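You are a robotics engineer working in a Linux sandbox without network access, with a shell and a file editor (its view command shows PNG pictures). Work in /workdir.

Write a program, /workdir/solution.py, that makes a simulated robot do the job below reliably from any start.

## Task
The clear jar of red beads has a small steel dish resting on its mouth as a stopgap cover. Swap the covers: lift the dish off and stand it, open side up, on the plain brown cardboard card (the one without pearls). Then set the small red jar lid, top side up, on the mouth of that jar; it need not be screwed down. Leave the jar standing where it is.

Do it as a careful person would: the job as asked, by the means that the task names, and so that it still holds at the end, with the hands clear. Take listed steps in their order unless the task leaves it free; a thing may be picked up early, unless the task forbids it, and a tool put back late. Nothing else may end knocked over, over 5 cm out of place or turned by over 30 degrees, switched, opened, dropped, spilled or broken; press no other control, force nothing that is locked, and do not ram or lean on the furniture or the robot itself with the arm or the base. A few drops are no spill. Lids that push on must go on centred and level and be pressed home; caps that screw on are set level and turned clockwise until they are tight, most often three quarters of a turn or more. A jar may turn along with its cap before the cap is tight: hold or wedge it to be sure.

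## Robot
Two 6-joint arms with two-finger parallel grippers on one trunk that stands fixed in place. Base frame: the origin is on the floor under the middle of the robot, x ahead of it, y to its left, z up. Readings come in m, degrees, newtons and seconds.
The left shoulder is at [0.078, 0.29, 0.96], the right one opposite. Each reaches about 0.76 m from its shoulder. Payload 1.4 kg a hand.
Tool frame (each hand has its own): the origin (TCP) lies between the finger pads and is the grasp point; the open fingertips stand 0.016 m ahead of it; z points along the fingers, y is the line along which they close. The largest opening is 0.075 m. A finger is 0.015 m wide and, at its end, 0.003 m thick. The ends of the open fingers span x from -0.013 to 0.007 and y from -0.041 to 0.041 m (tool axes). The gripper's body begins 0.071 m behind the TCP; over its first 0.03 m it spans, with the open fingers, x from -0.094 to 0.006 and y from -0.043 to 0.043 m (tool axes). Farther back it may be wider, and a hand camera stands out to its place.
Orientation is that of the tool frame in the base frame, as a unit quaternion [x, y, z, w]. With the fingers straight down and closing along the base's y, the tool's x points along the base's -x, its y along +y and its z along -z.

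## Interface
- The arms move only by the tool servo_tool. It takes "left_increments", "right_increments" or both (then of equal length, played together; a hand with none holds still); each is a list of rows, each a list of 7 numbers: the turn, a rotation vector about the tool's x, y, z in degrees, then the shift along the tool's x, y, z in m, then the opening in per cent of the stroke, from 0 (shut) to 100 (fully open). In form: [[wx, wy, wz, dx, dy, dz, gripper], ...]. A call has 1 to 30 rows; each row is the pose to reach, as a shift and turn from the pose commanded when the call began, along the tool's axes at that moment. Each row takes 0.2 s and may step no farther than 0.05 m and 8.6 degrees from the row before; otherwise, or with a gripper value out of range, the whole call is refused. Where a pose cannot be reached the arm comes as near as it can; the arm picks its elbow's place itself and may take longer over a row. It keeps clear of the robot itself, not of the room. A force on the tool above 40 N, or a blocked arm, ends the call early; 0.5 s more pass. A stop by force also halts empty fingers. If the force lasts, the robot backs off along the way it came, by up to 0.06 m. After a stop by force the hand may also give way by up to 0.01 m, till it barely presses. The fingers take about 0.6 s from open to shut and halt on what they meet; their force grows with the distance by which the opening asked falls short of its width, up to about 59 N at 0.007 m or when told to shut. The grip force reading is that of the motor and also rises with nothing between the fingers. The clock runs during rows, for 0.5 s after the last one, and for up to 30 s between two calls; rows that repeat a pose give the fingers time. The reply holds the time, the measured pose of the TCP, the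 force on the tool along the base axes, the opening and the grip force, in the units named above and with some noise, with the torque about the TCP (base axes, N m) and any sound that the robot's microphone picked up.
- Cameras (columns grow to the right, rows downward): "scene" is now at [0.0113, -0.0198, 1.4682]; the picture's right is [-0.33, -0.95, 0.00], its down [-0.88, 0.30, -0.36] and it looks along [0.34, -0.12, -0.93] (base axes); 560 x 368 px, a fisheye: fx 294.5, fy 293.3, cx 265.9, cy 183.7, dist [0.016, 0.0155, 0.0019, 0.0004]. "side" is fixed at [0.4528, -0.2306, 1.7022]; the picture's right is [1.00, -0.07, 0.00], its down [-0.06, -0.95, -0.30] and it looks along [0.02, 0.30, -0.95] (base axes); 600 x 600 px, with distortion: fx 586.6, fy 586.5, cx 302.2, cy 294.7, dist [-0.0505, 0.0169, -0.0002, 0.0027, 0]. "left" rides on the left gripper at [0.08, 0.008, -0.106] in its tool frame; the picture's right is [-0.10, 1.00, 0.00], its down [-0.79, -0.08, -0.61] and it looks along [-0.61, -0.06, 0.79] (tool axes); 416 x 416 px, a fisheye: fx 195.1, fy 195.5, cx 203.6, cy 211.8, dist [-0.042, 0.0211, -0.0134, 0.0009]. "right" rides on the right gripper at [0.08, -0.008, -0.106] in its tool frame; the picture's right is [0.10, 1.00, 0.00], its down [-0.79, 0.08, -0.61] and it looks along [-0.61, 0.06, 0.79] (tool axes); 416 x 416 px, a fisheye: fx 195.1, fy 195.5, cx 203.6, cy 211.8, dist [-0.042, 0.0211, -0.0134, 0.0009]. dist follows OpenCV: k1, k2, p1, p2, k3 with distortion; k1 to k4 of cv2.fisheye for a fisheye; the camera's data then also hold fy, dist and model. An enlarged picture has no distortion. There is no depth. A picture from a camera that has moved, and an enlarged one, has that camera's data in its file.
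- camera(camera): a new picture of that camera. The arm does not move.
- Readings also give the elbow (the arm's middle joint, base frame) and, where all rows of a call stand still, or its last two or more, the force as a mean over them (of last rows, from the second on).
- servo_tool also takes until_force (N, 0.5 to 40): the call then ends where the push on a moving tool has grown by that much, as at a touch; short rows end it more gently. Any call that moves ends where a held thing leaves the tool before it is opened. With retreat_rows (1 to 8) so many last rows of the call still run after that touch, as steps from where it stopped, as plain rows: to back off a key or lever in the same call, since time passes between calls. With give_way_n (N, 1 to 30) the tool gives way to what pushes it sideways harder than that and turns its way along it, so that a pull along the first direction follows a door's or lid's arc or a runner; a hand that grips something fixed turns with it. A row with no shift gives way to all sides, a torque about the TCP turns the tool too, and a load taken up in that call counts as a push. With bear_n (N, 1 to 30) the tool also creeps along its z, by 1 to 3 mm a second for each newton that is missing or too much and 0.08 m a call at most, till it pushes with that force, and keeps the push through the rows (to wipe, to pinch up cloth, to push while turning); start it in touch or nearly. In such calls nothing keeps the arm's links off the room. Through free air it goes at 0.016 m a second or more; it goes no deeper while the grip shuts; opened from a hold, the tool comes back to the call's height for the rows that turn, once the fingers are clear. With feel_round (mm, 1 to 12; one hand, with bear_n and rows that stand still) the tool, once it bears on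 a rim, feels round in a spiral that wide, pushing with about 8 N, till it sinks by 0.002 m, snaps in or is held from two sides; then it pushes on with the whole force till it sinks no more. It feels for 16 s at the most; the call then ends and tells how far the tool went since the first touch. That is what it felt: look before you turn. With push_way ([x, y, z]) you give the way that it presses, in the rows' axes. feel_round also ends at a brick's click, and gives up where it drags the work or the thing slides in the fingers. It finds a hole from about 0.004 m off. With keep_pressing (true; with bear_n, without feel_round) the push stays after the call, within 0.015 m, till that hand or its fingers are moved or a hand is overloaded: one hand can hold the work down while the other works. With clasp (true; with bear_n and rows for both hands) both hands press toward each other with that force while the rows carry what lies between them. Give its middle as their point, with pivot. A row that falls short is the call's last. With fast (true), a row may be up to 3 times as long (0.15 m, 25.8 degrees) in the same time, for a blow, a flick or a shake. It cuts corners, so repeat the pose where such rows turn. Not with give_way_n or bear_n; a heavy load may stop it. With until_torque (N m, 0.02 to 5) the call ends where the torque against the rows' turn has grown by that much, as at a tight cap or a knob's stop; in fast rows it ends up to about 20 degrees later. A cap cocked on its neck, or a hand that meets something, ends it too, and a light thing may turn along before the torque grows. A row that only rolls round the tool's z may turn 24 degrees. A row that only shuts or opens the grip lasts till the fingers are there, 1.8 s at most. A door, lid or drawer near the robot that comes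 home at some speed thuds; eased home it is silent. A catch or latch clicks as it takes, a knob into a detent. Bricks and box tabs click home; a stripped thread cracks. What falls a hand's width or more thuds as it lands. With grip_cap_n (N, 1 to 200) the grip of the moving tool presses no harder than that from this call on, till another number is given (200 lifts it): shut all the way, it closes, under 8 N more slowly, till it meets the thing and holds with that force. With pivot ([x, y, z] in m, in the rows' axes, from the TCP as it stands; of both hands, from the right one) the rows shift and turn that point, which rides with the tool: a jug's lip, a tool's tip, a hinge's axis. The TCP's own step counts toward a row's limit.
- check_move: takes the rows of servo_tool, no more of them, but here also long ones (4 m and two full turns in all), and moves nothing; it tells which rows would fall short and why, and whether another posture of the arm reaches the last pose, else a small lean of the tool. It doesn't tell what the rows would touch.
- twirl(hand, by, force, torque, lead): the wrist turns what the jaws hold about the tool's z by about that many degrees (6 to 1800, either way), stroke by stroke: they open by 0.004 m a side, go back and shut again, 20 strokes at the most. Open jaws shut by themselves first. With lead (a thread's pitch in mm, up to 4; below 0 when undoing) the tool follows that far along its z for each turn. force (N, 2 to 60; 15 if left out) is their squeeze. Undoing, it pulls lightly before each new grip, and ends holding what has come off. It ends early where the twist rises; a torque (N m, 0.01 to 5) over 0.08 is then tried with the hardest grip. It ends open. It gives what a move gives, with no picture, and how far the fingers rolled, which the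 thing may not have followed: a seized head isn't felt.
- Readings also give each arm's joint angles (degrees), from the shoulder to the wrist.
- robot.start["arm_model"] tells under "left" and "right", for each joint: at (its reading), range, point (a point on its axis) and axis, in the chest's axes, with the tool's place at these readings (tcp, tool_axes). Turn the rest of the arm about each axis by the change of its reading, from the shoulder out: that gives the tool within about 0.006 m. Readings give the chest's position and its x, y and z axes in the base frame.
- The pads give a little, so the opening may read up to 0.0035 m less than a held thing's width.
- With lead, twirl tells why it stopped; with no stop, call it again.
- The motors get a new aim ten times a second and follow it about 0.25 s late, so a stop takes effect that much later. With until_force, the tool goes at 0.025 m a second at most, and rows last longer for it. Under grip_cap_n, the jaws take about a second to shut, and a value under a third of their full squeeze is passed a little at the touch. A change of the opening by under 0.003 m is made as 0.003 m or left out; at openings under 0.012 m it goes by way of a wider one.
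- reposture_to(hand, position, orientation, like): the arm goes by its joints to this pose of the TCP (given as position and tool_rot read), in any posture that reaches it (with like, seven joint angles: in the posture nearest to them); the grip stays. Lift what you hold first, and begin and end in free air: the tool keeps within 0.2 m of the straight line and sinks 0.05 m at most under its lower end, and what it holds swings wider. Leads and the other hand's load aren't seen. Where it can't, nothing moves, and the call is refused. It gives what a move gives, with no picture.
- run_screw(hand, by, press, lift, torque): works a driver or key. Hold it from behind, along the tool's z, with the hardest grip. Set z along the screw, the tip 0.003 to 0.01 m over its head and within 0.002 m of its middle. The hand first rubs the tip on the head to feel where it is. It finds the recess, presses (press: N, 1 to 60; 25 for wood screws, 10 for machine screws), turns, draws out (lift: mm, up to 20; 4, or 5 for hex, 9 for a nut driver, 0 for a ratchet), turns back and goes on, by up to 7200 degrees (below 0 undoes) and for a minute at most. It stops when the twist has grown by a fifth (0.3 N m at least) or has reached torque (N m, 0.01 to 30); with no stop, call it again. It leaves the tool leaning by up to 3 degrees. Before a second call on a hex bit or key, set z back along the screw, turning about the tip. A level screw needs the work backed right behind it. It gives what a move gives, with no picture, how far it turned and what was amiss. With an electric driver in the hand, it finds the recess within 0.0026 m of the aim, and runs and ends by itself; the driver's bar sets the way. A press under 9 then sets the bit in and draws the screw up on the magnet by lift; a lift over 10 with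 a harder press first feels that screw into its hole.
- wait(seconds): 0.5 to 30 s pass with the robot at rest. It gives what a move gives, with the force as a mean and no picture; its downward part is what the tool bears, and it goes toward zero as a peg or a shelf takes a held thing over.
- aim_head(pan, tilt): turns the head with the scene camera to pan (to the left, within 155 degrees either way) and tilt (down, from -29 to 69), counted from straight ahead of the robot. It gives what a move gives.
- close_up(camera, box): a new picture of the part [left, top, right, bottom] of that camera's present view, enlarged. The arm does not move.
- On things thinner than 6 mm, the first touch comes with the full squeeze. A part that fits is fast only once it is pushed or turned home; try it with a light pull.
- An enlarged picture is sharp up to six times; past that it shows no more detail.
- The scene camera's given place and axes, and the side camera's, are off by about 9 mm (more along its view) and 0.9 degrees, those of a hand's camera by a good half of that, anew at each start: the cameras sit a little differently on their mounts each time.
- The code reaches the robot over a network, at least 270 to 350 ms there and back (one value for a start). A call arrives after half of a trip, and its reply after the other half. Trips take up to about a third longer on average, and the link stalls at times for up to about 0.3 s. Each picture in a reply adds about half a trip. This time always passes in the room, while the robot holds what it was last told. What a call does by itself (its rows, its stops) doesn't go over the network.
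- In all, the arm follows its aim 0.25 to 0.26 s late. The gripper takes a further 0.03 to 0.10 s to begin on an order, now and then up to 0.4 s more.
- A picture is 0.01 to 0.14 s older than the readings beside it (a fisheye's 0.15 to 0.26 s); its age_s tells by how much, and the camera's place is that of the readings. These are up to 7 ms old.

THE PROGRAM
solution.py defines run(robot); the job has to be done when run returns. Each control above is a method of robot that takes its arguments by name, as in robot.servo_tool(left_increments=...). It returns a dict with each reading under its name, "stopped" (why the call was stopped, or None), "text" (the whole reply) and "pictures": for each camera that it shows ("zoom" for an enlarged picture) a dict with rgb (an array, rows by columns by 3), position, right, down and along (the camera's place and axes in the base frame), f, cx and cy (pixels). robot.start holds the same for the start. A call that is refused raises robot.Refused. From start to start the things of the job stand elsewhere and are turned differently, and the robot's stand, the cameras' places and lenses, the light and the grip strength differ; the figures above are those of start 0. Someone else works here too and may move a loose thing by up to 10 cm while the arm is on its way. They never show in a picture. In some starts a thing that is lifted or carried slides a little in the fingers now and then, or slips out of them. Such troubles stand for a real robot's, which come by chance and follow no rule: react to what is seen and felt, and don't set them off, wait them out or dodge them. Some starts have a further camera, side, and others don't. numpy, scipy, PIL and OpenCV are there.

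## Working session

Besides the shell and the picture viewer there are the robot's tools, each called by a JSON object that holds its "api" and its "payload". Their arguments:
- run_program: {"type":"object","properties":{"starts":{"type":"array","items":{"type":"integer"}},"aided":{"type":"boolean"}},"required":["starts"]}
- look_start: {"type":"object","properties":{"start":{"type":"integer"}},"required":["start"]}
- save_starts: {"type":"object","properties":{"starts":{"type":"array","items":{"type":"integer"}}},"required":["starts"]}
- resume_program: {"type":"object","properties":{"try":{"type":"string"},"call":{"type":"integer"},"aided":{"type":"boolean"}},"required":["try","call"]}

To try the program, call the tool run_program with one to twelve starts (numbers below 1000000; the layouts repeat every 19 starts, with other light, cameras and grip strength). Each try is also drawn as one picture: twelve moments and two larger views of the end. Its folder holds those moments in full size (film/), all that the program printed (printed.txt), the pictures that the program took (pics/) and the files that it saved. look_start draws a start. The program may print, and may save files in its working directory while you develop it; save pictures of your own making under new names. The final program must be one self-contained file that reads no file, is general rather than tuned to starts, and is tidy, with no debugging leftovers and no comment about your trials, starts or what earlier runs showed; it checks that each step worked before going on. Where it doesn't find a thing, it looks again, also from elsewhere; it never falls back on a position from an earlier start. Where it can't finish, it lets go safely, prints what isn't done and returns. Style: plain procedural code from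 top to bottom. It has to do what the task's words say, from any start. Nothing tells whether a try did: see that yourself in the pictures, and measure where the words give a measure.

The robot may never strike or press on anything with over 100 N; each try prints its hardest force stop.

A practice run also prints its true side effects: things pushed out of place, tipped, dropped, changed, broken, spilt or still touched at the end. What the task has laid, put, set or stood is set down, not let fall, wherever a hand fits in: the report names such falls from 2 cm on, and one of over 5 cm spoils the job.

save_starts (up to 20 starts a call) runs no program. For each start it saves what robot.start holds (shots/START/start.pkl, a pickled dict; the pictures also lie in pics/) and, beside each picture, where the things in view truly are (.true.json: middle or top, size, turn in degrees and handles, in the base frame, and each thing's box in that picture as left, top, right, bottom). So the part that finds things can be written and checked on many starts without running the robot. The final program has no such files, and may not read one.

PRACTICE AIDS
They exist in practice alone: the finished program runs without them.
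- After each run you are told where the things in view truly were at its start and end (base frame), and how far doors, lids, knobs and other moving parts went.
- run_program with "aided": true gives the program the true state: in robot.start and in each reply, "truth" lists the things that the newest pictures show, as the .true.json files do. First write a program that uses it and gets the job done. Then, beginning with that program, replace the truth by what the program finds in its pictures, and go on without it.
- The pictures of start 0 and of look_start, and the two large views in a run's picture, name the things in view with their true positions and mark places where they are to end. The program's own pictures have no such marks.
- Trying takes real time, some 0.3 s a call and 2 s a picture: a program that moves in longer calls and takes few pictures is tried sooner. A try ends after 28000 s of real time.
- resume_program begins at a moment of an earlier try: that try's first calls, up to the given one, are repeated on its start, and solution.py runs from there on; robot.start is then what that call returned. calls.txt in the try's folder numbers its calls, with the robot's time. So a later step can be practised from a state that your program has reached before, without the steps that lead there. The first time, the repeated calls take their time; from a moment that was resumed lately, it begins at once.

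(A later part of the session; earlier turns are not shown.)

```bash
cd /workdir; cut -c1-170 runs/009_start9/notes.txt | grep -v 'check_load<lid_and\|lid_and_jar<' | sed 's/  */ /g'; grep OFFSET runs/009_start2/notes.txt | cut -c1-110
```

```text
1 move travel l at [ 221.7 418. 1030.5] by [-78.7 269.9 53.7] lead [-1.7 2. -0.5] gap 75.1
2 move travel r at [ 218.3 -419.8 1028. ] by [ -93.3 -299.5 51.2] lead [ 1.7 -0.2 2. ] gap 75.1
5 hunt 0 dish [array([484., 66., 848.]), array([544., 78., 760.]), array([648., 226., 760.]), array([536., 362., 848.])]
6 fit 1 hunt<survey dish share 0.83 at [496.7 69.1 826.6] moved [ 12.7 3.1 -21.4] tilt [-0.3 0.4] err [ 10.7 -5.9 -20.9] 0
9 hunt 2 card [array([352., 126., 760.]), array([696., 310., 760.]), array([ 456., -250., 760.]), array([372., 162., 760.])]
10 fit 3 hunt<survey card share 1.00 at [358.4 129.3 748.3] moved [ 6.4 3.3 -11.7] tilt [-0.4 1.9] err [ 4.4 -7.7 -13.7] 0
10 PICK dish left [481.4 67. 848. ] yaw -29 tilt 28 grip [15. 34.9 40.2] ease 50
11 move travel l at [456.8 29.1 961.4] by [ 235.1 -388.9 -69.1] lead [ 0.2 0.8 -1.4] gap 75.1
12 move travel l at [457.2 30.8 941.6] by [ 0.4 1.7 -19.8] lead [-0.2 -0.9 -0.6] gap 75.1
13 fit 4 calibrate<pick fingers share 1.00 at [454. 39.2 944.8] moved [-3.2 8.4 3.2] tilt [27.3 -0.9]
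14 fit 5 sight<pick dish share 0.85 at [483.1 70.8 838.9] moved [ 1.6 3.8 -9.1] tilt [1.3 3.5] err [-2.9 -4.2 -8.6] 0
15 move steer l at [459.2 37.7 913.7] by [ 2. 6.9 -27.9] lead [1.3 0.3 5.4] gap 38.1
16 fit 6 sight<pick dish share 0.72 at [483. 74.2 840.7] moved [-0.1 3.4 1.8] tilt [2.7 3.6] err [-3. -0.8 -6.8] 0
17 move steer l at [461. 40.5 903.9] by [ 1.8 2.8 -9.8] lead [1.4 0.4 3.5] gap 38.1
18 fit 7 sight<pick dish share 0.74 at [484.4 74.6 840.6] moved [ 1.4 0.4 -0.1] tilt [2.5 4.3] err [-1.6 -0.4 -6.9] 0
19 move steer l at [463.8 39.5 897.7] by [ 2.8 -1. -6.2] lead [-0.5 1.5 -4.9] gap 38.1
20 fit 8 sight<pick dish share 0.77 at [485.2 75.1 840. ] moved [ 0.8 0.5 -0.7] tilt [2.3 4.1] err [-0.8 0.1 -7.5] 0
21 move steer l at [462.5 40.6 882.6] by [ -1.3 1.1 -15.1] lead [-0.9 1.4 -6.9] gap 38.1
22 fit 9 sight<pick dish share 0.79 at [485.2 75.3 841. ] moved [-0. 0.2 1. ] tilt [2.1 4.5] err [-0.8 0.3 -6.5] 0
23 move steer l at [461.3 41.2 876.8] by [-1.2 0.6 -5.8] lead [-0.2 1. -6. ] gap 38.1
24 fit 10 sight<pick dish share 0.72 at [485.6 75.8 840.6] moved [ 0.4 0.4 -0.4] tilt [1.6 4.1] err [-0.4 0.8 -6.9] 0
25 move pick l at [462.4 41.1 876.9] by [ 1.1 -0.1 0.1] lead [-1.3 1.1 -6.1] gap 3.4
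26 move rise l at [460.1 42.7 914. ] by [-2.3 1.6 37.1] lead [ 2.3 -1.6 12.9] gap 3.4
26 PICKED [15.4 34.9 40. ]
27 move travel l at [327.4 91. 922.3] by [-132.7 48.3 8.3] lead [ 0.6 -0.2 4.6] gap 3.4
28 move travel l at [326.9 90.9 885.4] by [ -0.5 -0.1 -36.9] lead [ 1.1 -0.1 -2.4] gap 3.4
29 fit 11 check_load<stand_on_card dish share 0.70 at [353.2 124.5 851.1] moved [ 1.4 -2.5 -0.7] tilt [0.6 0.6] err [-2.8 -0.5 -9.4] 3
30 fit 12 sight<find_target card share 0.98 at [341.2 126.8 756.9] moved [-11.9 -0.5 -3.1] tilt [2.8 3.7] err [-12.8 -10.2 -5.1] 0
31 move steer l at [319.2 97.5 843.1] by [ -7.7 6.6 -42.3] lead [ 0.5 0.4 -1.7] gap 3.4
32 fit 13 check_load<stand_on_card dish share 0.66 at [344.3 130.4 806.8] moved [-0.1 0.7 0.1] tilt [2.3 3. ] err [-2.7 -0.6 -8.7] 1
33 fit 14 sight<stand_on_card card share 0.98 at [346.3 132.8 754. ] moved [ 5.1 6. -2.9] tilt [2.2 4.9] err [-7.7 -4.2 -8. ] 0
34 move steer l at [321.5 102.9 817.1] by [ 2.3 5.4 -26. ] lead [ 0.9 0.6 -2.6] gap 3.4
35 fit 15 check_load<stand_on_card dish share 0.66 at [347.1 134.5 779.5] moved [ 0.4 -0.1 -0.4] tilt [2.3 4.7] err [-1.9 -1.5 -9. ] 1
36 fit 16 sight<stand_on_card card share 1.00 at [347.9 134. 754.5] moved [1.5 1.2 0.5] tilt [2. 4.6] err [-6.1 -3. -7.5] 0
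37 move steer l at [322.5 102.9 804.5] by [ 1. 0. -12.6] lead [ 0.8 0.7 -3.1] gap 3.4
38 move steer l at [322.7 101.6 796.2] by [ 0.2 -1.3 -8.3] lead [ 0.3 1.5 -2.2] gap 3.4
39 move steer l at [322.8 102.2 792. ] by [ 0.1 0.6 -4.2] lead [-0.2 0.4 -2. ] gap 3.4
40 move steer l at [323.2 102.4 790.5] by [ 0.4 0.2 -1.5] lead [-0.6 0.2 -4.5] gap 3.4
41 move steer l at [323.8 102.6 789.7] by [ 0.6 0.2 -0.8] lead [-1.2 0. -7.7] gap 3.4
42 move steer l at [324. 102.4 788.9] by [ 0.2 -0.2 -0.8] lead [ -1.2 0.4 -10.9] gap 3.4
43 move release l at [323.6 101.6 785.8] by [-0.4 -0.8 -3.1] lead [-0.8 1.2 -1.8] gap 33.3
44 move rise l at [322.2 103.2 841. ] by [-1.4 1.6 55.2] lead [ 1.4 -1.6 4.8] gap 33.3
45 move release l at [321.8 103.3 842.2] by [-0.4 0.1 1.2] lead [ 1.8 -1.7 3.6] gap 75.1
46 fit 17 sight<release dish share 0.91 at [346.5 130.6 754. ] moved [-3.3 -3.6 2.4] tilt [2.9 3.9] err [-6.5 -5.4 -7.5] 0
47 move rise l at [320.1 105.2 954.2] by [ -1.7 1.9 112. ] lead [ 1.7 -1.9 5.8] gap 75.1
48 move travel l at [ 220.2 420.1 1028.4] by [-99.9 314.9 74.2] lead [-0.2 -0.1 1.6] gap 75.1
49 move travel r at [ 219.1 -420.7 1029.2] by [ 0.8 -0.9 1.2] lead [0.9 0.7 0.8] gap 75.1
52 hunt 18 jar [array([540., -54., 848.]), array([480., 66., 848.]), array([612., 290., 848.]), array([440., 62., 848.])]
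53 fit 19 hunt<survey jar share 0.59 at [538.3 -54.2 846.4] moved [-1.7 -0.2 -1.6] tilt [-2.8 0.7] err [ 52.3 -129.2 -1.6] 0
54 fit 20 hunt<survey jar share 0.87 at [491.4 68.5 834.3] moved [ 11.4 2.5 -13.7] tilt [1.1 0.6] err [ 5.4 -6.5 -13.7] 0
57 hunt 21 lid [array([592., -62., 760.]), array([676., 318., 760.]), array([ 420., -254., 760.]), array([ 848., -102., 760.])]
58 fit 22 hunt<survey lid share 0.99 at [606.4 -62.3 740.1] moved [ 14.4 -0.3 -19.9] tilt [-0.4 0.7] err [ 10.4 -8.3 -19.4] 0
58 PICK lid right [590.9 -60.5 760. ] yaw 24 tilt 38 grip [ 6.8 0. 17.7] ease 46
59 move travel r at [586.1 -66. 964.1] by [367. 354.7 -65.1] lead [-0.2 3.2 -4.1] gap 75.1
60 move travel r at [588.2 -63.2 845.2] by [ 2.1 2.8 -118.9] lead [-2.3 0.4 -7.1] gap 75.1
61 fit 23 calibrate<pick fingers share 0.96 at [581.8 -67.2 844.9] moved [-6.4 -4. -0.3] tilt [32.7 14.3]
62 fit 24 sight<pick lid share 0.96 at [595.6 -52. 753.8] moved [ 4.6 8.6 -6.2] tilt [ 3.1 -1.1] err [-0.4 2. -5.7] 0
63 move steer r at [592.9 -55.1 814.6] by [ 4.7 8.1 -30.6] lead [-1. -0.4 -4.7] gap 75.1
64 fit 25 sight<pick lid share 0.88 at [597.2 -54.6 754.9] moved [ 1.7 -2.6 1.1] tilt [ 3.4 -1. ] err [ 1.2 -0.6 -4.6] 0
65 move steer r at [594.5 -56.6 802.5] by [ 1.6 -1.5 -12.1] lead [-0.8 -1.5 -9. ] gap 75.1
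66 fit 26 sight<pick lid share 0.84 at [598.1 -55.2 755. ] moved [ 0.8 -0.6 0.1] tilt [ 3.4 -1. ] err [ 2.1 -1.2 -4.5] 0
67 move steer r at [595.5 -57.2 785.3] by [ 1. -0.6 -17.2] lead [-1.7 -1.9 -9. ] gap 75.1
68 fit 27 sight<pick lid share 0.83 at [599.2 -55.1 755. ] moved [ 1.2 0.1 -0. ] tilt [ 3.4 -1.1] err [ 3.2 -1.1 -4.5] 0
69 move steer r at [594.8 -57.6 776.5] by [-0.7 -0.4 -8.8] lead [-1.1 -1.7 -8.2] gap 75.1
70 fit 28 sight<pick lid share 0.87 at [599.4 -55.6 755.3] moved [ 0.2 -0.5 0.3] tilt [ 3.4 -0.9] err [ 3.4 -1.6 -4.2] 0
71 move steer r at [595.1 -58.3 773. ] by [ 0.3 -0.7 -3.5] lead [-0.9 -1.2 -7.6] gap 75.1
72 fit 29 sight<pick lid share 0.91 at [599.3 -55.5 755.3] moved [-0.2 0.1 0.1] tilt [ 3.4 -0.9] err [ 3.3 -1.5 -4.2] 0
73 move pick r at [595.5 -58.5 772.5] by [ 0.4 -0.2 -0.5] lead [-1.3 -1. -7.1] gap 44.5
74 move rise r at [591.4 -60.5 809.8] by [-4.1 -2. 37.3] lead [ 4.1 2. 12.7] gap 44.5
74 PICKED [ 6.2 0.4 16.7]
75 move rise r at [589.1 -61.8 899.2] by [-2.3 -1.3 89.4] lead [ 2.3 1.3 15.1] gap 44.5
76 move travel r at [476.3 61.2 907. ] by [-112.8 123. 7.8] lead [0.2 0.8 7.3] gap 44.5
77 fit 30 check_load<set_on_jar lid share 0.91 at [481.4 67. 889.9] moved [ 0.3 0.8 -0.7] tilt [-3.3 -3.6] err [ 4.4 -2. -5.6] 8
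78 fit 31 sight<find_target jar share 0.79 at [487.5 73.8 842.1] moved [ 5.9 6.7 -5.9] tilt [ 4. -0.2] err [ 1.5 -1.2 -5.9] 0
79 OFFSET [-11.4 1.4 47.6] lid tilt [-7.6 2.3] jar [ 3.9 -0.4] grip [ 6. 1.1 17.5]
80 move steer r at [483.5 66.8 907.8] by [7.2 5.6 0.8] lead [ 1.2 0. -3.8] gap 44.5
81 OFFSET [-2.1 2.3 49.5] lid tilt [-7.7 0.9] jar [ 3.9 -0.5] grip [ 5.4 0.4 17.1]
82 move steer r at [484.3 64.6 897.1] by [ 0.8 -2.2 -10.7] lead [ 1.6 1. -3. ] gap 44.5
83 OFFSET [-3.3 -0. 38.3] lid tilt [-5.9 0.1] jar [ 4. -0.4] grip [ 5.5 0.2 17. ]
84 move steer r at [486.1 66.5 893.4] by [ 1.8 1.9 -3.7] lead [ 0. 0.1 -9.4] gap 44.5
85 OFFSET [-1. -0. 34.5] lid tilt [-6. -0.3] jar [ 3.9 -0.4] grip [ 5.9 0.5 17.1]
86 move steer r at [484.8 65.9 882.5] by [ -1.3 -0.6 -10.9] lead [-0.1 0.2 -8.4] gap 44.5
87 OFFSET [-2. 0. 23.1] lid tilt [-6.1 -0.3] jar [ 3.9 -0.3] grip [ 5.7 0.6 17.3]
88 move steer r at [484.5 66.9 873. ] by [-0.3 1. -9.5] lead [-0.4 -0.8 -8.1] gap 44.5
89 OFFSET [-1. -0.1 14. ] lid tilt [-6.5 -0.3] jar [4.1 0.2] grip [ 6.1 -1.2 17.8]
90 move steer r at [483.9 66.2 866. ] by [-0.6 -0.7 -7. ] lead [-1. -0.4 -6.6] gap 44.5
91 OFFSET [-2.4 -0.5 6.6] lid tilt [-6. -0.] jar [4.1 0.1] grip [ 5.7 0.2 17. ]
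92 move steer r at [484. 66.6 864.5] by [ 0.1 0.4 -1.5] lead [-1.3 -0.4 -8.1] gap 44.5
93 OFFSET [-2. -0.4 5. ] lid tilt [-6. 0.] jar [ 4. -0.] grip [ 5.7 0.1 16.9]
94 move steer r at [483.3 66.6 860.7] by [-0.7 0. -3.8] lead [-1. -0.2 -7.3] gap 44.5
95 OFFSET [-2.3 -0.4 1.1] lid tilt [-5.8 0. ] jar [ 4. -0.1] grip [ 5.6 0.2 17.3]
96 move steer r at [483.4 67.1 859. ] by [ 0.1 0.5 -1.7] lead [-1.2 -0.4 -8.6] gap 44.5
97 OFFSET [-1.7 -0.3 -0.7] lid tilt [-5.8 0.1] jar [ 3.9 -0.2] grip [ 5.5 0.2 17.3]
98 move steer r at [484.4 68.4 857.8] by [ 1. 1.3 -1.2] lead [ -1.5 -0.7 -10.4] gap 44.5
99 OFFSET [-0.4 -0. -1.3] lid tilt [-6.2 0. ] jar [ 4. -0.1] grip [ 5.5 0. 17. ]
100 move steer r at [484.8 68.3 854.6] by [ 0.4 -0.1 -3.2] lead [ -1.7 -0.5 -10.2] gap 44.5
101 OFFSET [ 1.3 0.1 -5.8] lid tilt [-4.6 0.1] jar [ 3.1 -1. ] grip [ 5.8 0.6 16.8]
102 move release r at [483.5 67.3 853.1] by [-1.3 -1. -1.5] lead [-0.4 0.5 -2.7] gap 67.7
103 move rise r at [482.2 65.4 900.6] by [-1.3 -1.9 47.5] lead [ 1.3 1.9 12.5] gap 67.7
104 move release r at [482. 65.3 900.8] by [-0.2 -0.1 0.2] lead [ 1.5 2. 12.3] gap 74.5
105 fit 56 sight<release lid share 0.99 at [486.3 73.3 837.3] moved [-2.7 -0.5 -0.9] tilt [ 3.7 -0.5] err [ 0.3 -1.7 -4.2] 0
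106 move travel l at [ 220.5 420.9 1029.3] by [0.3 0.8 0.9] lead [-0.5 -0.9 0.7] gap 75.1
107 move rise r at [481.4 64.5 949.7] by [-0.6 -0.8 48.9] lead [ 0.6 0.8 10.3] gap 74.5
108 move travel r at [ 219.1 -418.9 1028.6] by [-262.3 -483.4 78.9] lead [ 0.9 -1.1 1.4] gap 74.5
108 PRINT Done: the dish stands on the card and the lid sits on the jar.
78 OFFSET [ 6.   8.6 43.7] lid tilt [-4.6  2.2] jar [ 1.8 -2.3] grip [ 5.6  0.1 17.6]
80 OFFSET [-1.8  0.6 32.8] lid tilt [-6.   0.8] jar [ 1.8 -2.3] grip [ 5.7 -0.2 17.3]
82 OFFSET [-1.1  0.6 27.9] lid tilt [-6.9  0. ] jar [ 1.8 -2.2] grip [ 5.6 -0.1 17.3]
84 OFFSET [-2.2  0.6 21.3] lid tilt [-6.3 -0.1] jar [ 1.7 -2.3] grip [ 5.6 -0.2 17.6]
86 OFFSET [-1.9  0.4 12.2] lid tilt [-6.1 -0.2] jar [ 1.9 -2. ] grip [ 5.3 -0.2 17.6]
88 OFFSET [-0.6  0.4  8.4] lid tilt [-6.2 -0.3] jar [ 1.8 -1.9] grip [ 5.7 -0.2 17.2]
90 OFFSET [-1.6  0.3  6.1] lid tilt [-6.3 -0.4] jar [ 1.8 -1.8] grip [ 5.6 -0.4 17.6]
92 OFFSET [-0.8  0.4  2. ] lid tilt [-5.8  0.1] jar [ 1.8 -2.5] grip [ 5.7 -0.1 17.3]
94 OFFSET [-0.1  0.4 -2.4] lid tilt [-5.1  0.2] jar [ 1.3 -3.2] grip [ 5.8 -0.4 17.6]
96 OFFSET [ 0.5  0.3 -4.5] lid tilt [-5. -0.] jar [ 1.1 -3.1] grip [ 5.8 -0.2 17.6]
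98 OFFSET [ 1.8 -0.  -6.1] lid tilt [-5.3  0.3] jar [ 1.2 -3.3] grip [ 5.6 -0.1 17.6]
```

View /workdir/runs/009_start9/film.png

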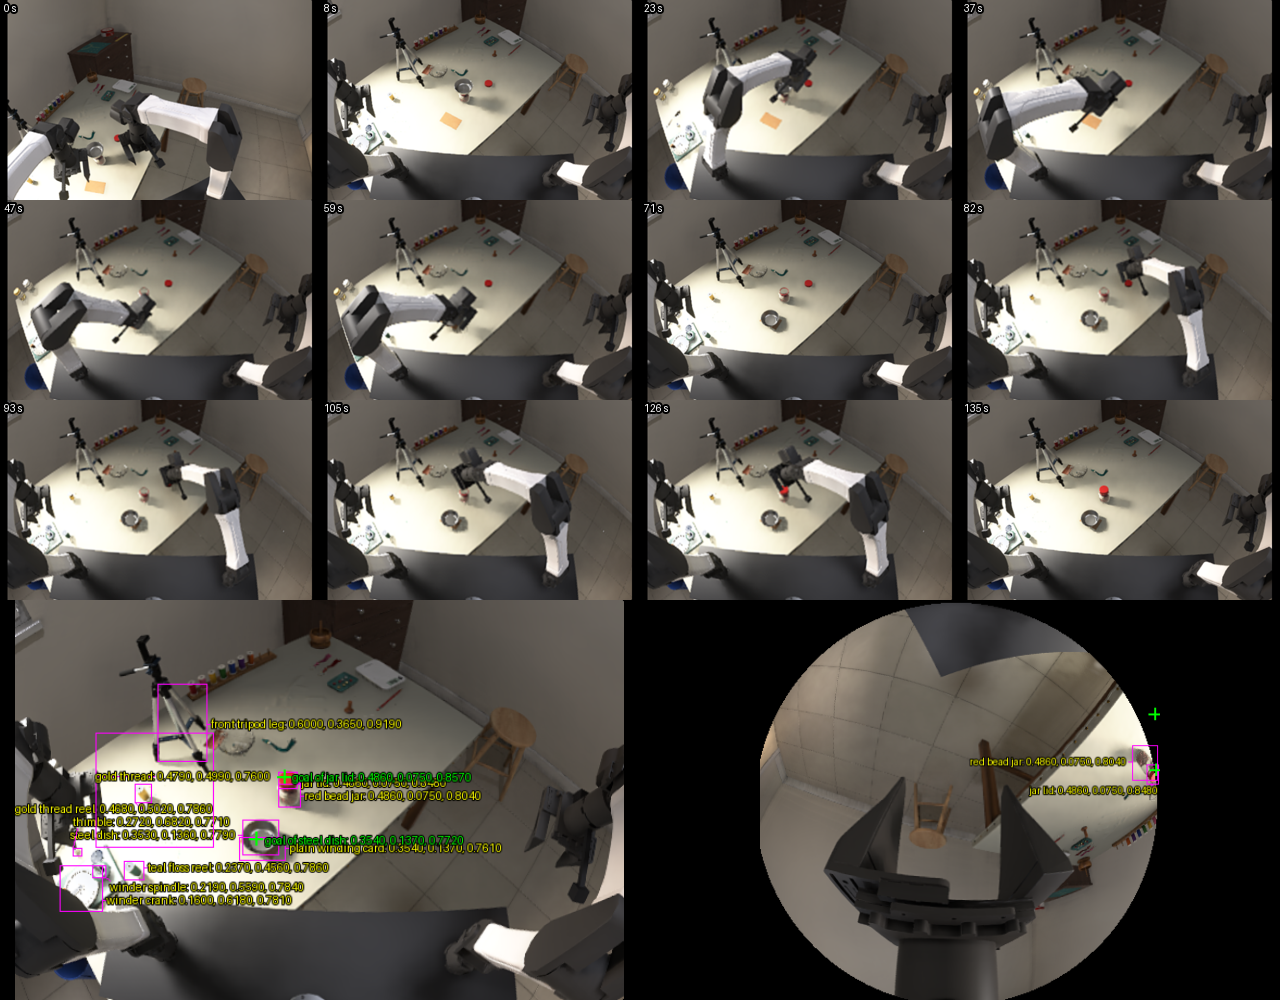

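{"api": "run_program", "payload": {"starts": [13,18,0,10,6,7], "aided": true}}

```text
start 13: the program ran to its end; ended at 286 s after 228 calls; force stops 0; side effects: none; picture: runs/010_start13/film.png
truly, at the start (base frame, m): steel dish middle [0.654, 0.031, 0.865], turned -100.0 degrees; plain winding card middle [0.52, 0.148, 0.761], turned 132.0 degrees; jar lid middle [0.6, -0.149, 0.766], turned -90.0 degrees; red bead jar middle [0.654, 0.031, 0.804], turned -100.0 degrees
truly, at the end (base frame, m): steel dish middle [0.521, 0.148, 0.779], turned -124.0 degrees; plain winding card middle [0.52, 0.148, 0.761], turned 132.0 degrees; jar lid middle [0.66, 0.028, 0.848], turned -75.0 degrees; red bead jar middle [0.66, 0.028, 0.804], turned -95.0 degrees
truly, parts that move: lower front lock turns from 0 (shut) to 80 (open) degrees: -0 at the start, -0 to -0 on the way, -0 at the end; upper front lock turns from 0 (shut) to 80 (open) degrees: -0 at the start, -0 to -0 on the way, -0 at the end
87 the jar is not where it was
148 the jar is not where it was
228 Done: the dish stands on the card and the lid sits on the jar.

start 18: the program ran to its end; ended at 129 s after 107 calls; force stops 0; side effects: none; picture: runs/010_start18/film.png
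truly, at the start (base frame, m): steel dish middle [0.577, 0.184, 0.865], turned 16.0 degrees; plain winding card middle [0.344, 0.163, 0.761], turned 177.0 degrees; jar lid middle [0.628, 0.048, 0.766], turned -45.0 degrees; red bead jar middle [0.577, 0.184, 0.804], turned 16.0 degrees; teal floss middle [0.346, 0.517, 0.761]; teal floss reel middle [0.272, 0.562, 0.786], turned -45.0 degrees
truly, at the end (base frame, m): steel dish middle [0.347, 0.163, 0.779], turned -7.0 degrees; plain winding card middle [0.344, 0.163, 0.761], turned 177.0 degrees; jar lid middle [0.577, 0.184, 0.848], turned -35.0 degrees; red bead jar middle [0.577, 0.184, 0.804], turned 16.0 degrees; teal floss reel middle [0.272, 0.562, 0.786], turned -45.0 degrees; teal floss middle [0.346, 0.517, 0.761]; winder spindle middle [0.254, 0.665, 0.784], turned to 0.0 degrees (shut 0.0, open 360.0); winder crank middle [0.195, 0.724, 0.781], turned to 0.0 degrees (shut 0.0, open 360.0); gold thread reel middle [0.503, 0.608, 0.786], turned -45.0 degrees; front tripod leg middle [0.635, 0.471, 0.919], turned to -0.0 degrees (shut -1.0, open 16.0); front leg section middle [0.623, 0.458, 0.867], slid to -0.0 (shut 0.0, open 0.15); upper front lock middle [0.608, 0.441, 0.831], turned to -0.0 degrees (shut 0.0, open 80.0); gold thread middle [0.514, 0.605, 0.76]; front leg foot section middle [0.618, 0.452, 0.846], slid to -0.0 (shut 0.0, open 0.15); lower front lock middle [0.602, 0.435, 0.805], turned to -0.0 degrees (shut 0.0, open 80.0); tilt lock knob middle [0.652, 0.513, 1.096], turned to 0.0 degrees (shut 0.0, open 120.0)
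truly, parts that move: winder spindle turns from 0 (shut) to 360 (open) degrees: 0 at the start, 0 to 0 on the way, 0 at the end; winder crank turns from 0 (shut) to 360 (open) degrees: 0 at the start, 0 to 0 on the way, 0 at the end; front tripod leg turns from -1 (shut) to 16 (open) degrees: -0 at the start, -0 to -0 on the way, -0 at the end; front leg section slides from 0 (shut) to 150 (open) mm: -0 at the start, -0 to -0 on the way, -0 at the end; upper front lock turns from 0 (shut) to 80 (open) degrees: -0 at the start, -0 to -0 on the way, -0 at the end; front leg foot section slides from 0 (shut) to 150 (open) mm: -0 at the start, -0 to -0 on the way, -0 at the end; lower front lock turns from 0 (shut) to 80 (open) degrees: -0 at the start, -0 to -0 on the way, -0 at the end; tilt lock knob turns from 0 (shut) to 120 (open) degrees: 0 at the start, 0 to 0 on the way, 0 at the end
107 Done: the dish stands on the card and the lid sits on the jar.

start 0: the program ran to its end; ended at 178 s after 122 calls; force stops 1, the hardest at 40 N; side effects: none; picture: runs/010_start0/film.png
truly, at the start (base frame, m): steel dish middle [0.576, 0.026, 0.865], turned -131.0 degrees; plain winding card middle [0.428, 0.139, 0.761], turned -42.0 degrees; jar lid middle [0.706, -0.157, 0.766], turned -45.0 degrees; red bead jar middle [0.576, 0.026, 0.804], turned -131.0 degrees; teal floss reel middle [0.413, 0.421, 0.786], turned -45.0 degrees; teal floss middle [0.488, 0.376, 0.761]; winder spindle middle [0.396, 0.523, 0.784], turned to 0.0 degrees (shut 0.0, open 360.0)
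truly, at the end (base frame, m): steel dish middle [0.429, 0.139, 0.779], turned -129.0 degrees; plain winding card middle [0.428, 0.139, 0.761], turned -42.0 degrees; jar lid middle [0.706, -0.157, 0.766], turned -45.0 degrees; red bead jar middle [0.576, 0.026, 0.804], turned -131.0 degrees; teal floss reel middle [0.413, 0.421, 0.786], turned -45.0 degrees; winder crank middle [0.337, 0.582, 0.781], turned to 0.0 degrees (shut 0.0, open 360.0); winder spindle middle [0.396, 0.523, 0.784], turned to 0.0 degrees (shut 0.0, open 360.0); teal floss middle [0.488, 0.376, 0.761]; thimble middle [0.449, 0.647, 0.771], turned -45.0 degrees
truly, parts that move: winder spindle turns from 0 (shut) to 360 (open) degrees: 0 at the start, 0 to 0 on the way, 0 at the end; winder crank turns from 0 (shut) to 360 (open) degrees: 0 at the start, 0 to 0 on the way, 0 at the end; upper front lock turns from 0 (shut) to 80 (open) degrees: -0 at the start, -0 to -0 on the way, -0 at the end; lower front lock turns from 0 (shut) to 80 (open) degrees: -0 at the start, -0 to -0 on the way, -0 at the end; front leg section slides from 0 (shut) to 150 (open) mm: -0 at the start, -0 to -0 on the way, -0 at the end; front leg foot section slides from 0 (shut) to 150 (open) mm: -0 at the start, -0 to -0 on the way, -0 at the end; front tripod leg turns from -1 (shut) to 16 (open) degrees: -0 at the start, -0 to -0 on the way, -0 at the end; front leg brace turns from -2 (shut) to 60 (open) degrees: 0 at the start, 0 to 0 on the way, 0 at the end
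62 the lid is not where it was
77 the right camera does not show the fingertips
91 the right arm stopped: stopped in row 5 (right hand): the force on the tool passed its limit at 40 N (the readings are from after the stop); the commanded pose is now the measured one
105 the right camera does not show the fingertips
119 the right camera does not show the fingertips
122 Not done: the dish is on the card, but the lid is not on the jar.

start 10: the program ran to its end; ended at 267 s after 215 calls; force stops 0; side effects: none; picture: runs/010_start10/film.png
truly, at the start (base frame, m): steel dish middle [0.568, 0.119, 0.865], turned -90.0 degrees; plain winding card middle [0.298, 0.321, 0.761], turned -178.0 degrees; jar lid middle [0.646, -0.009, 0.766], turned -45.0 degrees; red bead jar middle [0.568, 0.119, 0.804], turned -90.0 degrees; teal floss middle [0.346, 0.517, 0.761]; teal floss reel middle [0.272, 0.562, 0.786], turned -45.0 degrees; upper front lock middle [0.608, 0.441, 0.831], turned to -0.0 degrees (shut 0.0, open 80.0); lower front lock middle [0.602, 0.435, 0.805], turned to -0.0 degrees (shut 0.0, open 80.0); front leg section middle [0.623, 0.458, 0.867], slid to -0.0 (shut 0.0, open 0.15); front leg foot section middle [0.618, 0.452, 0.846], slid to -0.0 (shut 0.0, open 0.15); front tripod leg middle [0.635, 0.471, 0.919], turned to -0.0 degrees (shut -1.0, open 16.0); front leg brace middle [0.644, 0.48, 0.846], turned to 0.0 degrees (shut -2.0, open 60.0); winder spindle middle [0.254, 0.665, 0.784], turned to 0.0 degrees (shut 0.0, open 360.0); gold thread reel middle [0.503, 0.608, 0.786], turned -45.0 degrees
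truly, at the end (base frame, m): steel dish middle [0.297, 0.317, 0.779], turned -34.0 degrees; plain winding card middle [0.298, 0.321, 0.761], turned -178.0 degrees; jar lid middle [0.646, -0.009, 0.766], turned -45.0 degrees; red bead jar middle [0.568, 0.119, 0.804], turned -90.0 degrees
truly, parts that move: upper front lock turns from 0 (shut) to 80 (open) degrees: -0 at the start, -0 to -0 on the way, -0 at the end; lower front lock turns from 0 (shut) to 80 (open) degrees: -0 at the start, -0 to -0 on the way, -0 at the end; front leg section slides from 0 (shut) to 150 (open) mm: -0 at the start, -0 to -0 on the way, -0 at the end; front leg foot section slides from 0 (shut) to 150 (open) mm: -0 at the start, -0 to -0 on the way, -0 at the end; front tripod leg turns from -1 (shut) to 16 (open) degrees: -0 at the start, -0 to -0 on the way, -0 at the end; front leg brace turns from -2 (shut) to 60 (open) degrees: 0 at the start, 0 to 0 on the way, 0 at the end; winder spindle turns from 0 (shut) to 360 (open) degrees: 0 at the start, 0 to 0 on the way, 0 at the end; winder crank turns from 0 (shut) to 360 (open) degrees: 0 at the start, 0 to 0 on the way, 0 at the end
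77 the hand does not get to the lid
110 the hand does not get to the lid
143 the hand does not get to the lid
176 the hand does not get to the lid
212 the hand does not get to the lid
215 Not done: the dish is on the card, but the lid is not on the jar.

start 6: the program ran to its end; ended at 206 s after 168 calls; force stops 0; side effects: none; picture: runs/010_start6/film.png
truly, at the start (base frame, m): steel dish middle [0.419, 0.065, 0.865], turned 128.0 degrees; plain winding card middle [0.25, 0.274, 0.761], turned 37.0 degrees; jar lid middle [0.566, -0.013, 0.766], turned -45.0 degrees; red bead jar middle [0.419, 0.065, 0.804], turned 128.0 degrees; teal floss middle [0.276, 0.447, 0.761]; upper front lock middle [0.537, 0.371, 0.831], turned to -0.0 degrees (shut 0.0, open 80.0); front tripod leg middle [0.564, 0.4, 0.919], turned to -0.0 degrees (shut -1.0, open 16.0); front leg foot section middle [0.547, 0.381, 0.846], slid to -0.0 (shut 0.0, open 0.15); lower front lock middle [0.532, 0.365, 0.805], turned to -0.0 degrees (shut 0.0, open 80.0); teal floss reel middle [0.201, 0.492, 0.786], turned -45.0 degrees; tripod middle [0.601, 0.439, 0.951], turned -45.0 degrees; tilt lock knob middle [0.581, 0.442, 1.096], turned to 0.0 degrees (shut 0.0, open 120.0); gold thread reel middle [0.432, 0.537, 0.786], turned -45.0 degrees; pan head middle [0.603, 0.441, 1.083], turned to -0.0 degrees (shut 0.0, open 90.0); left tripod leg middle [0.586, 0.494, 0.919], turned to -0.0 degrees (shut -1.0, open 16.0); gold thread middle [0.443, 0.534, 0.76]
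truly, at the end (base frame, m): steel dish middle [0.251, 0.278, 0.779], turned 123.0 degrees; plain winding card middle [0.25, 0.274, 0.761], turned 37.0 degrees; jar lid middle [0.419, 0.066, 0.848], turned -29.0 degrees; red bead jar middle [0.419, 0.066, 0.804], turned 128.0 degrees; teal floss reel middle [0.201, 0.492, 0.786], turned -45.0 degrees; teal floss middle [0.276, 0.447, 0.761]; winder spindle middle [0.184, 0.594, 0.784], turned to 0.0 degrees (shut 0.0, open 360.0); gold thread reel middle [0.432, 0.537, 0.786], turned -45.0 degrees; front tripod leg middle [0.564, 0.4, 0.919], turned to -0.0 degrees (shut -1.0, open 16.0); winder crank middle [0.125, 0.653, 0.781], turned to 0.0 degrees (shut 0.0, open 360.0); gold thread middle [0.443, 0.534, 0.76]; tilt lock knob middle [0.581, 0.442, 1.096], turned to 0.0 degrees (shut 0.0, open 120.0); upper front lock middle [0.537, 0.371, 0.831], turned to -0.0 degrees (shut 0.0, open 80.0); front leg foot section middle [0.547, 0.381, 0.846], slid to -0.0 (shut 0.0, open 0.15); tripod middle [0.601, 0.439, 0.951], turned -45.0 degrees; lower front lock middle [0.532, 0.365, 0.805], turned to -0.0 degrees (shut 0.0, open 80.0)
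truly, parts that move: upper front lock turns from 0 (shut) to 80 (open) degrees: -0 at the start, -0 to -0 on the way, -0 at the end; front tripod leg turns from -1 (shut) to 16 (open) degrees: -0 at the start, -0 to -0 on the way, -0 at the end; front leg foot section slides from 0 (shut) to 150 (open) mm: -0 at the start, -0 to -0 on the way, -0 at the end; lower front lock turns from 0 (shut) to 80 (open) degrees: -0 at the start, -0 to -0 on the way, -0 at the end; tilt lock knob turns from 0 (shut) to 120 (open) degrees: 0 at the start, 0 to 0 on the way, 0 at the end; pan head turns from 0 (shut) to 90 (open) degrees: -0 at the start, -0 to -0 on the way, -0 at the end; left tripod leg turns from -1 (shut) to 16 (open) degrees: -0 at the start, -0 to -0 on the way, -0 at the end; winder spindle turns from 0 (shut) to 360 (open) degrees: 0 at the start, 0 to 0 on the way, 0 at the end
91 the jar is not where it was
168 Done: the dish stands on the card and the lid sits on the jar.

start 7: the program ran to its end; ended at 127 s after 112 calls; force stops 0; side effects: none; picture: runs/010_start7/film.png
truly, at the start (base frame, m): steel dish middle [0.51, -0.084, 0.865], turned -18.0 degrees; plain winding card middle [0.275, 0.186, 0.761], turned -143.0 degrees; jar lid middle [0.526, -0.195, 0.766], turned -45.0 degrees; red bead jar middle [0.51, -0.084, 0.804], turned -18.0 degrees; teal floss middle [0.311, 0.34, 0.761]; teal floss reel middle [0.237, 0.385, 0.786], turned -45.0 degrees; upper front lock middle [0.573, 0.264, 0.831], turned to -0.0 degrees (shut 0.0, open 80.0); lower front lock middle [0.567, 0.258, 0.805], turned to -0.0 degrees (shut 0.0, open 80.0); front leg foot section middle [0.583, 0.275, 0.846], slid to -0.0 (shut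 0.0, open 0.15); front leg section middle [0.587, 0.281, 0.867], slid to -0.0 (shut 0.0, open 0.15); front tripod leg middle [0.6, 0.294, 0.919], turned to -0.0 degrees (shut -1.0, open 16.0); front leg brace middle [0.609, 0.303, 0.846], turned to 0.0 degrees (shut -2.0, open 60.0)
truly, at the end (base frame, m): steel dish middle [0.28, 0.187, 0.779], turned 21.0 degrees; plain winding card middle [0.275, 0.186, 0.761], turned -143.0 degrees; jar lid middle [0.51, -0.084, 0.848], turned -75.0 degrees; red bead jar middle [0.51, -0.084, 0.804], turned -17.0 degrees; teal floss reel middle [0.237, 0.385, 0.786], turned -45.0 degrees; winder spindle middle [0.219, 0.488, 0.784], turned to 0.0 degrees (shut 0.0, open 360.0); winder crank middle [0.16, 0.547, 0.781], turned to 0.0 degrees (shut 0.0, open 360.0); teal floss middle [0.311, 0.34, 0.761]; thimble middle [0.272, 0.612, 0.771], turned -45.0 degrees; gold thread reel middle [0.468, 0.431, 0.786], turned -45.0 degrees; teaspoon middle [0.308, 0.675, 0.767], turned -33.0 degrees; gold thread middle [0.479, 0.428, 0.76]; tilt lock knob middle [0.616, 0.336, 1.096], turned to 0.0 degrees (shut 0.0, open 120.0); front tripod leg middle [0.6, 0.294, 0.919], turned to -0.0 degrees (shut -1.0, open 16.0); left tripod leg middle [0.622, 0.388, 0.919], turned to -0.0 degrees (shut -1.0, open 16.0); jar lid middle [0.455, 0.731, 0.845], turned -13.0 degrees
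truly, parts that move: upper front lock turns from 0 (shut) to 80 (open) degrees: -0 at the start, -0 to -0 on the way, -0 at the end; lower front lock turns from 0 (shut) to 80 (open) degrees: -0 at the start, -0 to -0 on the way, -0 at the end; front leg foot section slides from 0 (shut) to 150 (open) mm: -0 at the start, -0 to -0 on the way, -0 at the end; front leg section slides from 0 (shut) to 150 (open) mm: -0 at the start, -0 to -0 on the way, -0 at the end; front tripod leg turns from -1 (shut) to 16 (open) degrees: -0 at the start, -0 to -0 on the way, -0 at the end; front leg brace turns from -2 (shut) to 60 (open) degrees: 0 at the start, 0 to 0 on the way, 0 at the end; winder spindle turns from 0 (shut) to 360 (open) degrees: 0 at the start, 0 to 0 on the way, 0 at the end; winder crank turns from 0 (shut) to 360 (open) degrees: 0 at the start, 0 to 0 on the way, 0 at the end
112 Done: the dish stands on the card and the lid sits on the jar.
```

```bash
cd /workdir; n(){ awk -v a=$2 -v b=$3 '$1>=a && $1<=b' runs/$1/notes.txt | sed 's/  */ /g' | cut -c1-150; echo; }; n 010_start0 54 92 | grep -v hunt; n 010_start10 57 77 | grep -v hunt; n 010_start13 57 87 | grep -v 'hunt\|move '| tail -12;  n 010_start6 57 91 | grep -v 'hunt\|move '| tail -7
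```

```text
56 PICK lid right [ 688.9 -142.5 760. ] yaw 14 tilt 47 grip [ 8. 0. 16.5] ease 30
57 move travel r at [ 679.3 -147.7 955.7] by [461. 272.9 -73.7] lead [3.2 3.6 4.3] gap 74.9
58 move travel r at [ 680.1 -146.4 836. ] by [ 0.8 1.3 -119.7] lead [2.4 2.3 1.1] gap 74.9
59 fit 22 calibrate<pick fingers share 0.66 at [ 666.5 -150.2 840.3] moved [-13.6 -3.8 4.3] tilt [40.4 9.9]
60 fit 23 sight<pick lid share 0.89 at [ 715.9 -146.8 748.7] moved [ 27. -4.3 -11.3] tilt [ 3.5 -1.6] err [ 9.9 10.2 -10.8] 0
61 move steer r at [ 710.3 -149.1 811.1] by [ 30.2 -2.7 -24.9] lead [5.6 0.6 1.1] gap 74.9
62 fit 24 sight<pick lid share 0.00 at [ 715.9 -146.8 748.7] moved [0. 0. 0.] tilt [ 3.5 -1.6] err [ 9.9 10.2 -10.8] 0
62 PRINT the lid is not where it was
63 move travel l at [ 221.4 419.4 1030.1] by [0.2 0.5 0.8] lead [-1.4 0.6 -0.1] gap 74.9
64 move rise r at [ 714. -148.1 839.3] by [ 3.7 1. 28.2] lead [ -3.7 -1. 120.7] gap 74.9
65 move travel r at [ 223.2 -420.7 899.1] by [-490.8 -272.6 59.8] lead [ -3.2 0.7 130.9] gap 74.9
73 PICK lid right [ 688.9 -142.5 760. ] yaw 14 tilt 47 grip [ 8. 0. 16.5] ease 30
74 move rise r at [ 226.2 -422.5 833. ] by [ 3. -1.8 -66.1] lead [ -3. 1.8 127. ] gap 74.9
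75 move travel r at [ 685.5 -146.7 839.2] by [459.3 275.8 6.2] lead [ -3. 2.6 120.8] gap 74.9
76 move travel r at [ 704.4 -142. 764.8] by [ 18.9 4.7 -74.4] lead [-21.9 -2.1 72.3] gap 74.9
77 fit 29 calibrate<pick fingers share 0.50 at [ 704.6 -142. 773.3] moved [ 0.2 -0. 8.5] tilt [43.8 11.8]
77 PRINT the right camera does not show the fingertips
78 move travel l at [ 221.6 420. 1030.7] by [0.2 0.6 0.6] lead [-1.6 0. -0.7] gap 74.9
79 move rise r at [ 700.6 -144. 810.8] by [-3.8 -2. 46. ] lead [ 3.8 2. 149.2] gap 74.9
80 move travel r at [ 221.2 -421.8 899.7] by [-479.4 -277.8 88.9] lead [ -1.2 1.8 130.3] gap 74.9
88 PICK lid right [ 688.9 -142.5 760. ] yaw 14 tilt 47 grip [ 8. 0. 16.5] ease 30
89 move rise r at [ 222.1 -422.8 832. ] by [ 0.9 -1. -67.7] lead [ -0.9 1. 128. ] gap 74.9
90 move travel r at [ 683.1 -148.9 837.3] by [461. 273.9 5.3] lead [ -0.6 4.8 122.7] gap 74.9
91 STOP time: 127.1
91 move travel r at [ 698.5 -145.2 767.4] by [ 15.4 3.7 -69.9] lead [0. 0. 0.] gap 74.9
91 PRINT the right arm stopped: stopped in row 5 (right hand): the force on the tool passed its limit at 40 N (the readings are from after the stop); 
92 move travel l at [ 221.8 420. 1030.9] by [0.2 0. 0.2] lead [-1.8 0. -0.9] gap 74.9

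57 move travel l at [609. 19.2 837.7] by [ -10.8 0.5 -160.4] lead [ 26.5 -19.7 -0.6] gap 74.7
58 fit 22 calibrate<pick fingers share 0.94 at [614.6 16.9 853.7] moved [ 5.6 -2.3 16. ] tilt [ 35.1 -16.6]
59 fit 23 sight<pick lid share 1.00 at [645.3 -24.2 766.3] moved [ 4. -20.7 6.3] tilt [-2.7 3.5] err [ -0.7 -15.2 6.8] 0
60 move steer l at [643.7 -14.4 857. ] by [ 34.7 -33.6 19.3] lead [ 20.3 -20.7 -29.7] gap 74.7
61 fit 24 sight<pick lid share 0.96 at [643.4 -28.3 763.7] moved [-1.9 -4.1 -2.6] tilt [-2.6 4.3] err [ -2.6 -19.3 4.2] 0
62 move steer l at [637.4 -19.5 805.4] by [ -6.3 -5.1 -51.6] lead [ 20.3 -20.2 -30. ] gap 74.7
63 fit 25 sight<pick lid share 0.86 at [640.7 -25.1 763.2] moved [-2.8 3.1 -0.5] tilt [-2.8 4.3] err [ -5.3 -16.1 3.7] 0
64 move steer l at [637.2 -19.2 796.4] by [-0.2 0.3 -9. ] lead [ 18. -18.2 -34.6] gap 74.7
65 fit 26 sight<pick lid share 0.90 at [639.9 -24.5 763.3] moved [-0.8 0.6 0.1] tilt [-2.7 4.3] err [ -6.1 -15.5 3.8] 0
66 move steer l at [638.1 -20.5 794.4] by [ 0.9 -1.3 -2. ] lead [ 14.4 -15.1 -45.1] gap 74.7
67 fit 27 sight<pick lid share 0.95 at [640. -24.3 762.5] moved [ 0.1 0.2 -0.8] tilt [-2.5 4.3] err [ -6. -15.3 3. ] 0
68 move steer l at [639.8 -21.7 793. ] by [ 1.7 -1.2 -1.4] lead [ 9.2 -11.2 -59.1] gap 74.7
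69 fit 28 sight<pick lid share 0.96 at [639.6 -24.2 761.7] moved [-0.4 0.1 -0.8] tilt [-2.4 4.4] err [ -6.4 -15.2 2.2] 0
70 move steer l at [640. -22.6 792.6] by [ 0.2 -0.9 -0.4] lead [ 3.3 -6.6 -73.4] gap 74.7
71 fit 29 sight<pick lid share 0.86 at [643.1 -28.3 760.1] moved [ 3.5 -4.1 -1.6] tilt [-0.8 4.4] err [ -2.9 -19.3 0.6] 0
72 move steer l at [642. -24.6 791.3] by [ 2. -2. -1.3] lead [ -0.8 -4.4 -87.8] gap 74.6
73 fit 30 sight<pick lid share 0.85 at [638.1 -24.7 759.9] moved [-5. 3.5 -0.3] tilt [-1.9 4.3] err [ -7.9 -15.7 0.4] 0
74 move steer l at [640.8 -24.1 795.6] by [-1.2 0.5 4.3] lead [ -9.1 0.7 -92.1] gap 74.7
75 fit 31 sight<pick lid share 0.94 at [638.9 -26.1 760.9] moved [ 0.8 -1.4 1.1] tilt [-2.1 4.7] err [ -7.1 -17.1 1.4] 0
76 move steer l at [639.1 -23.3 802. ] by [-1.7 0.8 6.4] lead [-15.1 3.7 -98.5] gap 74.7
77 fit 32 sight<pick lid share 0.89 at [638.4 -26.6 761.1] moved [-0.5 -0.5 0.1] tilt [-2.1 4.8] err [ -7.6 -17.6 1.6] 0
77 PRINT the hand does not get to the lid

81 fit 37 lid_and_jar<lid_and_jar jar share 0.79 at [657.3 37. 855.5] moved [-0.6 -0.3 0.6] tilt [-0.7 -1.4] err [3.3 6. 7.5] 0
81 OFFSET [-21.8 8.3 49. ] lid tilt [-5. 0.6] jar [-0.7 -1.4] grip [ 7.7 0.2 14.6]
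83 fit 38 check_load<lid_and_jar lid share 0.94 at [654.7 37. 894.2] moved [ 0.2 -0.2 -0.2] tilt [-6.1 -4.3] err [3.7 2. 7.7] 5
83 fit 39 lid_and_jar<lid_and_jar jar share 0.84 at [657.4 33.3 855.9] moved [ 0.1 -3.7 0.4] tilt [-0.5 -1.4] err [3.4 2.3 7.9] 0
83 OFFSET [ 0.3 5.1 38.2] lid tilt [-6.4 0.4] jar [-0.5 -1.4] grip [ 7.8 -0.1 14.8]
85 fit 40 check_load<lid_and_jar lid share 0.92 at [655.9 33.1 884.7] moved [ 0.1 0.1 -0.5] tilt [-5.7 -4.4] err [3.9 2.1 8.2] 5
85 fit 41 lid_and_jar<lid_and_jar jar share 0.84 at [657.4 33.3 856.2] moved [-0. -0. 0.3] tilt [-0.5 -1.4] err [3.4 2.3 8.2] 0
85 OFFSET [-0.8 1.1 28.5] lid tilt [-6. -0.] jar [-0.5 -1.4] grip [ 8.2 -0. 15.2]
87 fit 42 check_load<lid_and_jar lid share 0.88 at [654.4 32.6 876.3] moved [-0.6 -0.4 0.2] tilt [-5.5 -4.3] err [3.4 1.6 8.8] 5
87 fit 43 lid_and_jar<lid_and_jar jar share 0.00 at [657.4 33.3 856.2] moved [0. 0. 0.] tilt [-0.5 -1.4] err [3.4 2.3 8.2] 0
87 PRINT the jar is not where it was

89 fit 42 check_load<lid_and_jar lid share 0.83 at [421.4 70.2 860.5] moved [-0.3 0. 0.5] tilt [-5.4 -2.2] err [4.4 6.2 5. ] 5
89 fit 43 lid_and_jar<lid_and_jar jar share 0.90 at [423. 71.6 853.1] moved [-0.4 0.2 0.3] tilt [-1.2 1.7] err [4. 6.6 5.1] 0
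89 OFFSET [-2.2 -0.2 7.4] lid tilt [-5.8 0.2] jar [-1.2 1.7] grip [ 6.4 0.5 16.9]
91 fit 44 check_load<lid_and_jar lid share 0.84 at [420.9 69.5 857.6] moved [-0.5 -0.5 0. ] tilt [-5.5 -2.3] err [3.9 5.5 5.1] 5
91 fit 45 lid_and_jar<lid_and_jar jar share 0.00 at [423. 71.6 853.1] moved [0. 0. 0.] tilt [-1.2 1.7] err [4. 6.6 5.1] 0
91 PRINT the jar is not where it was
```

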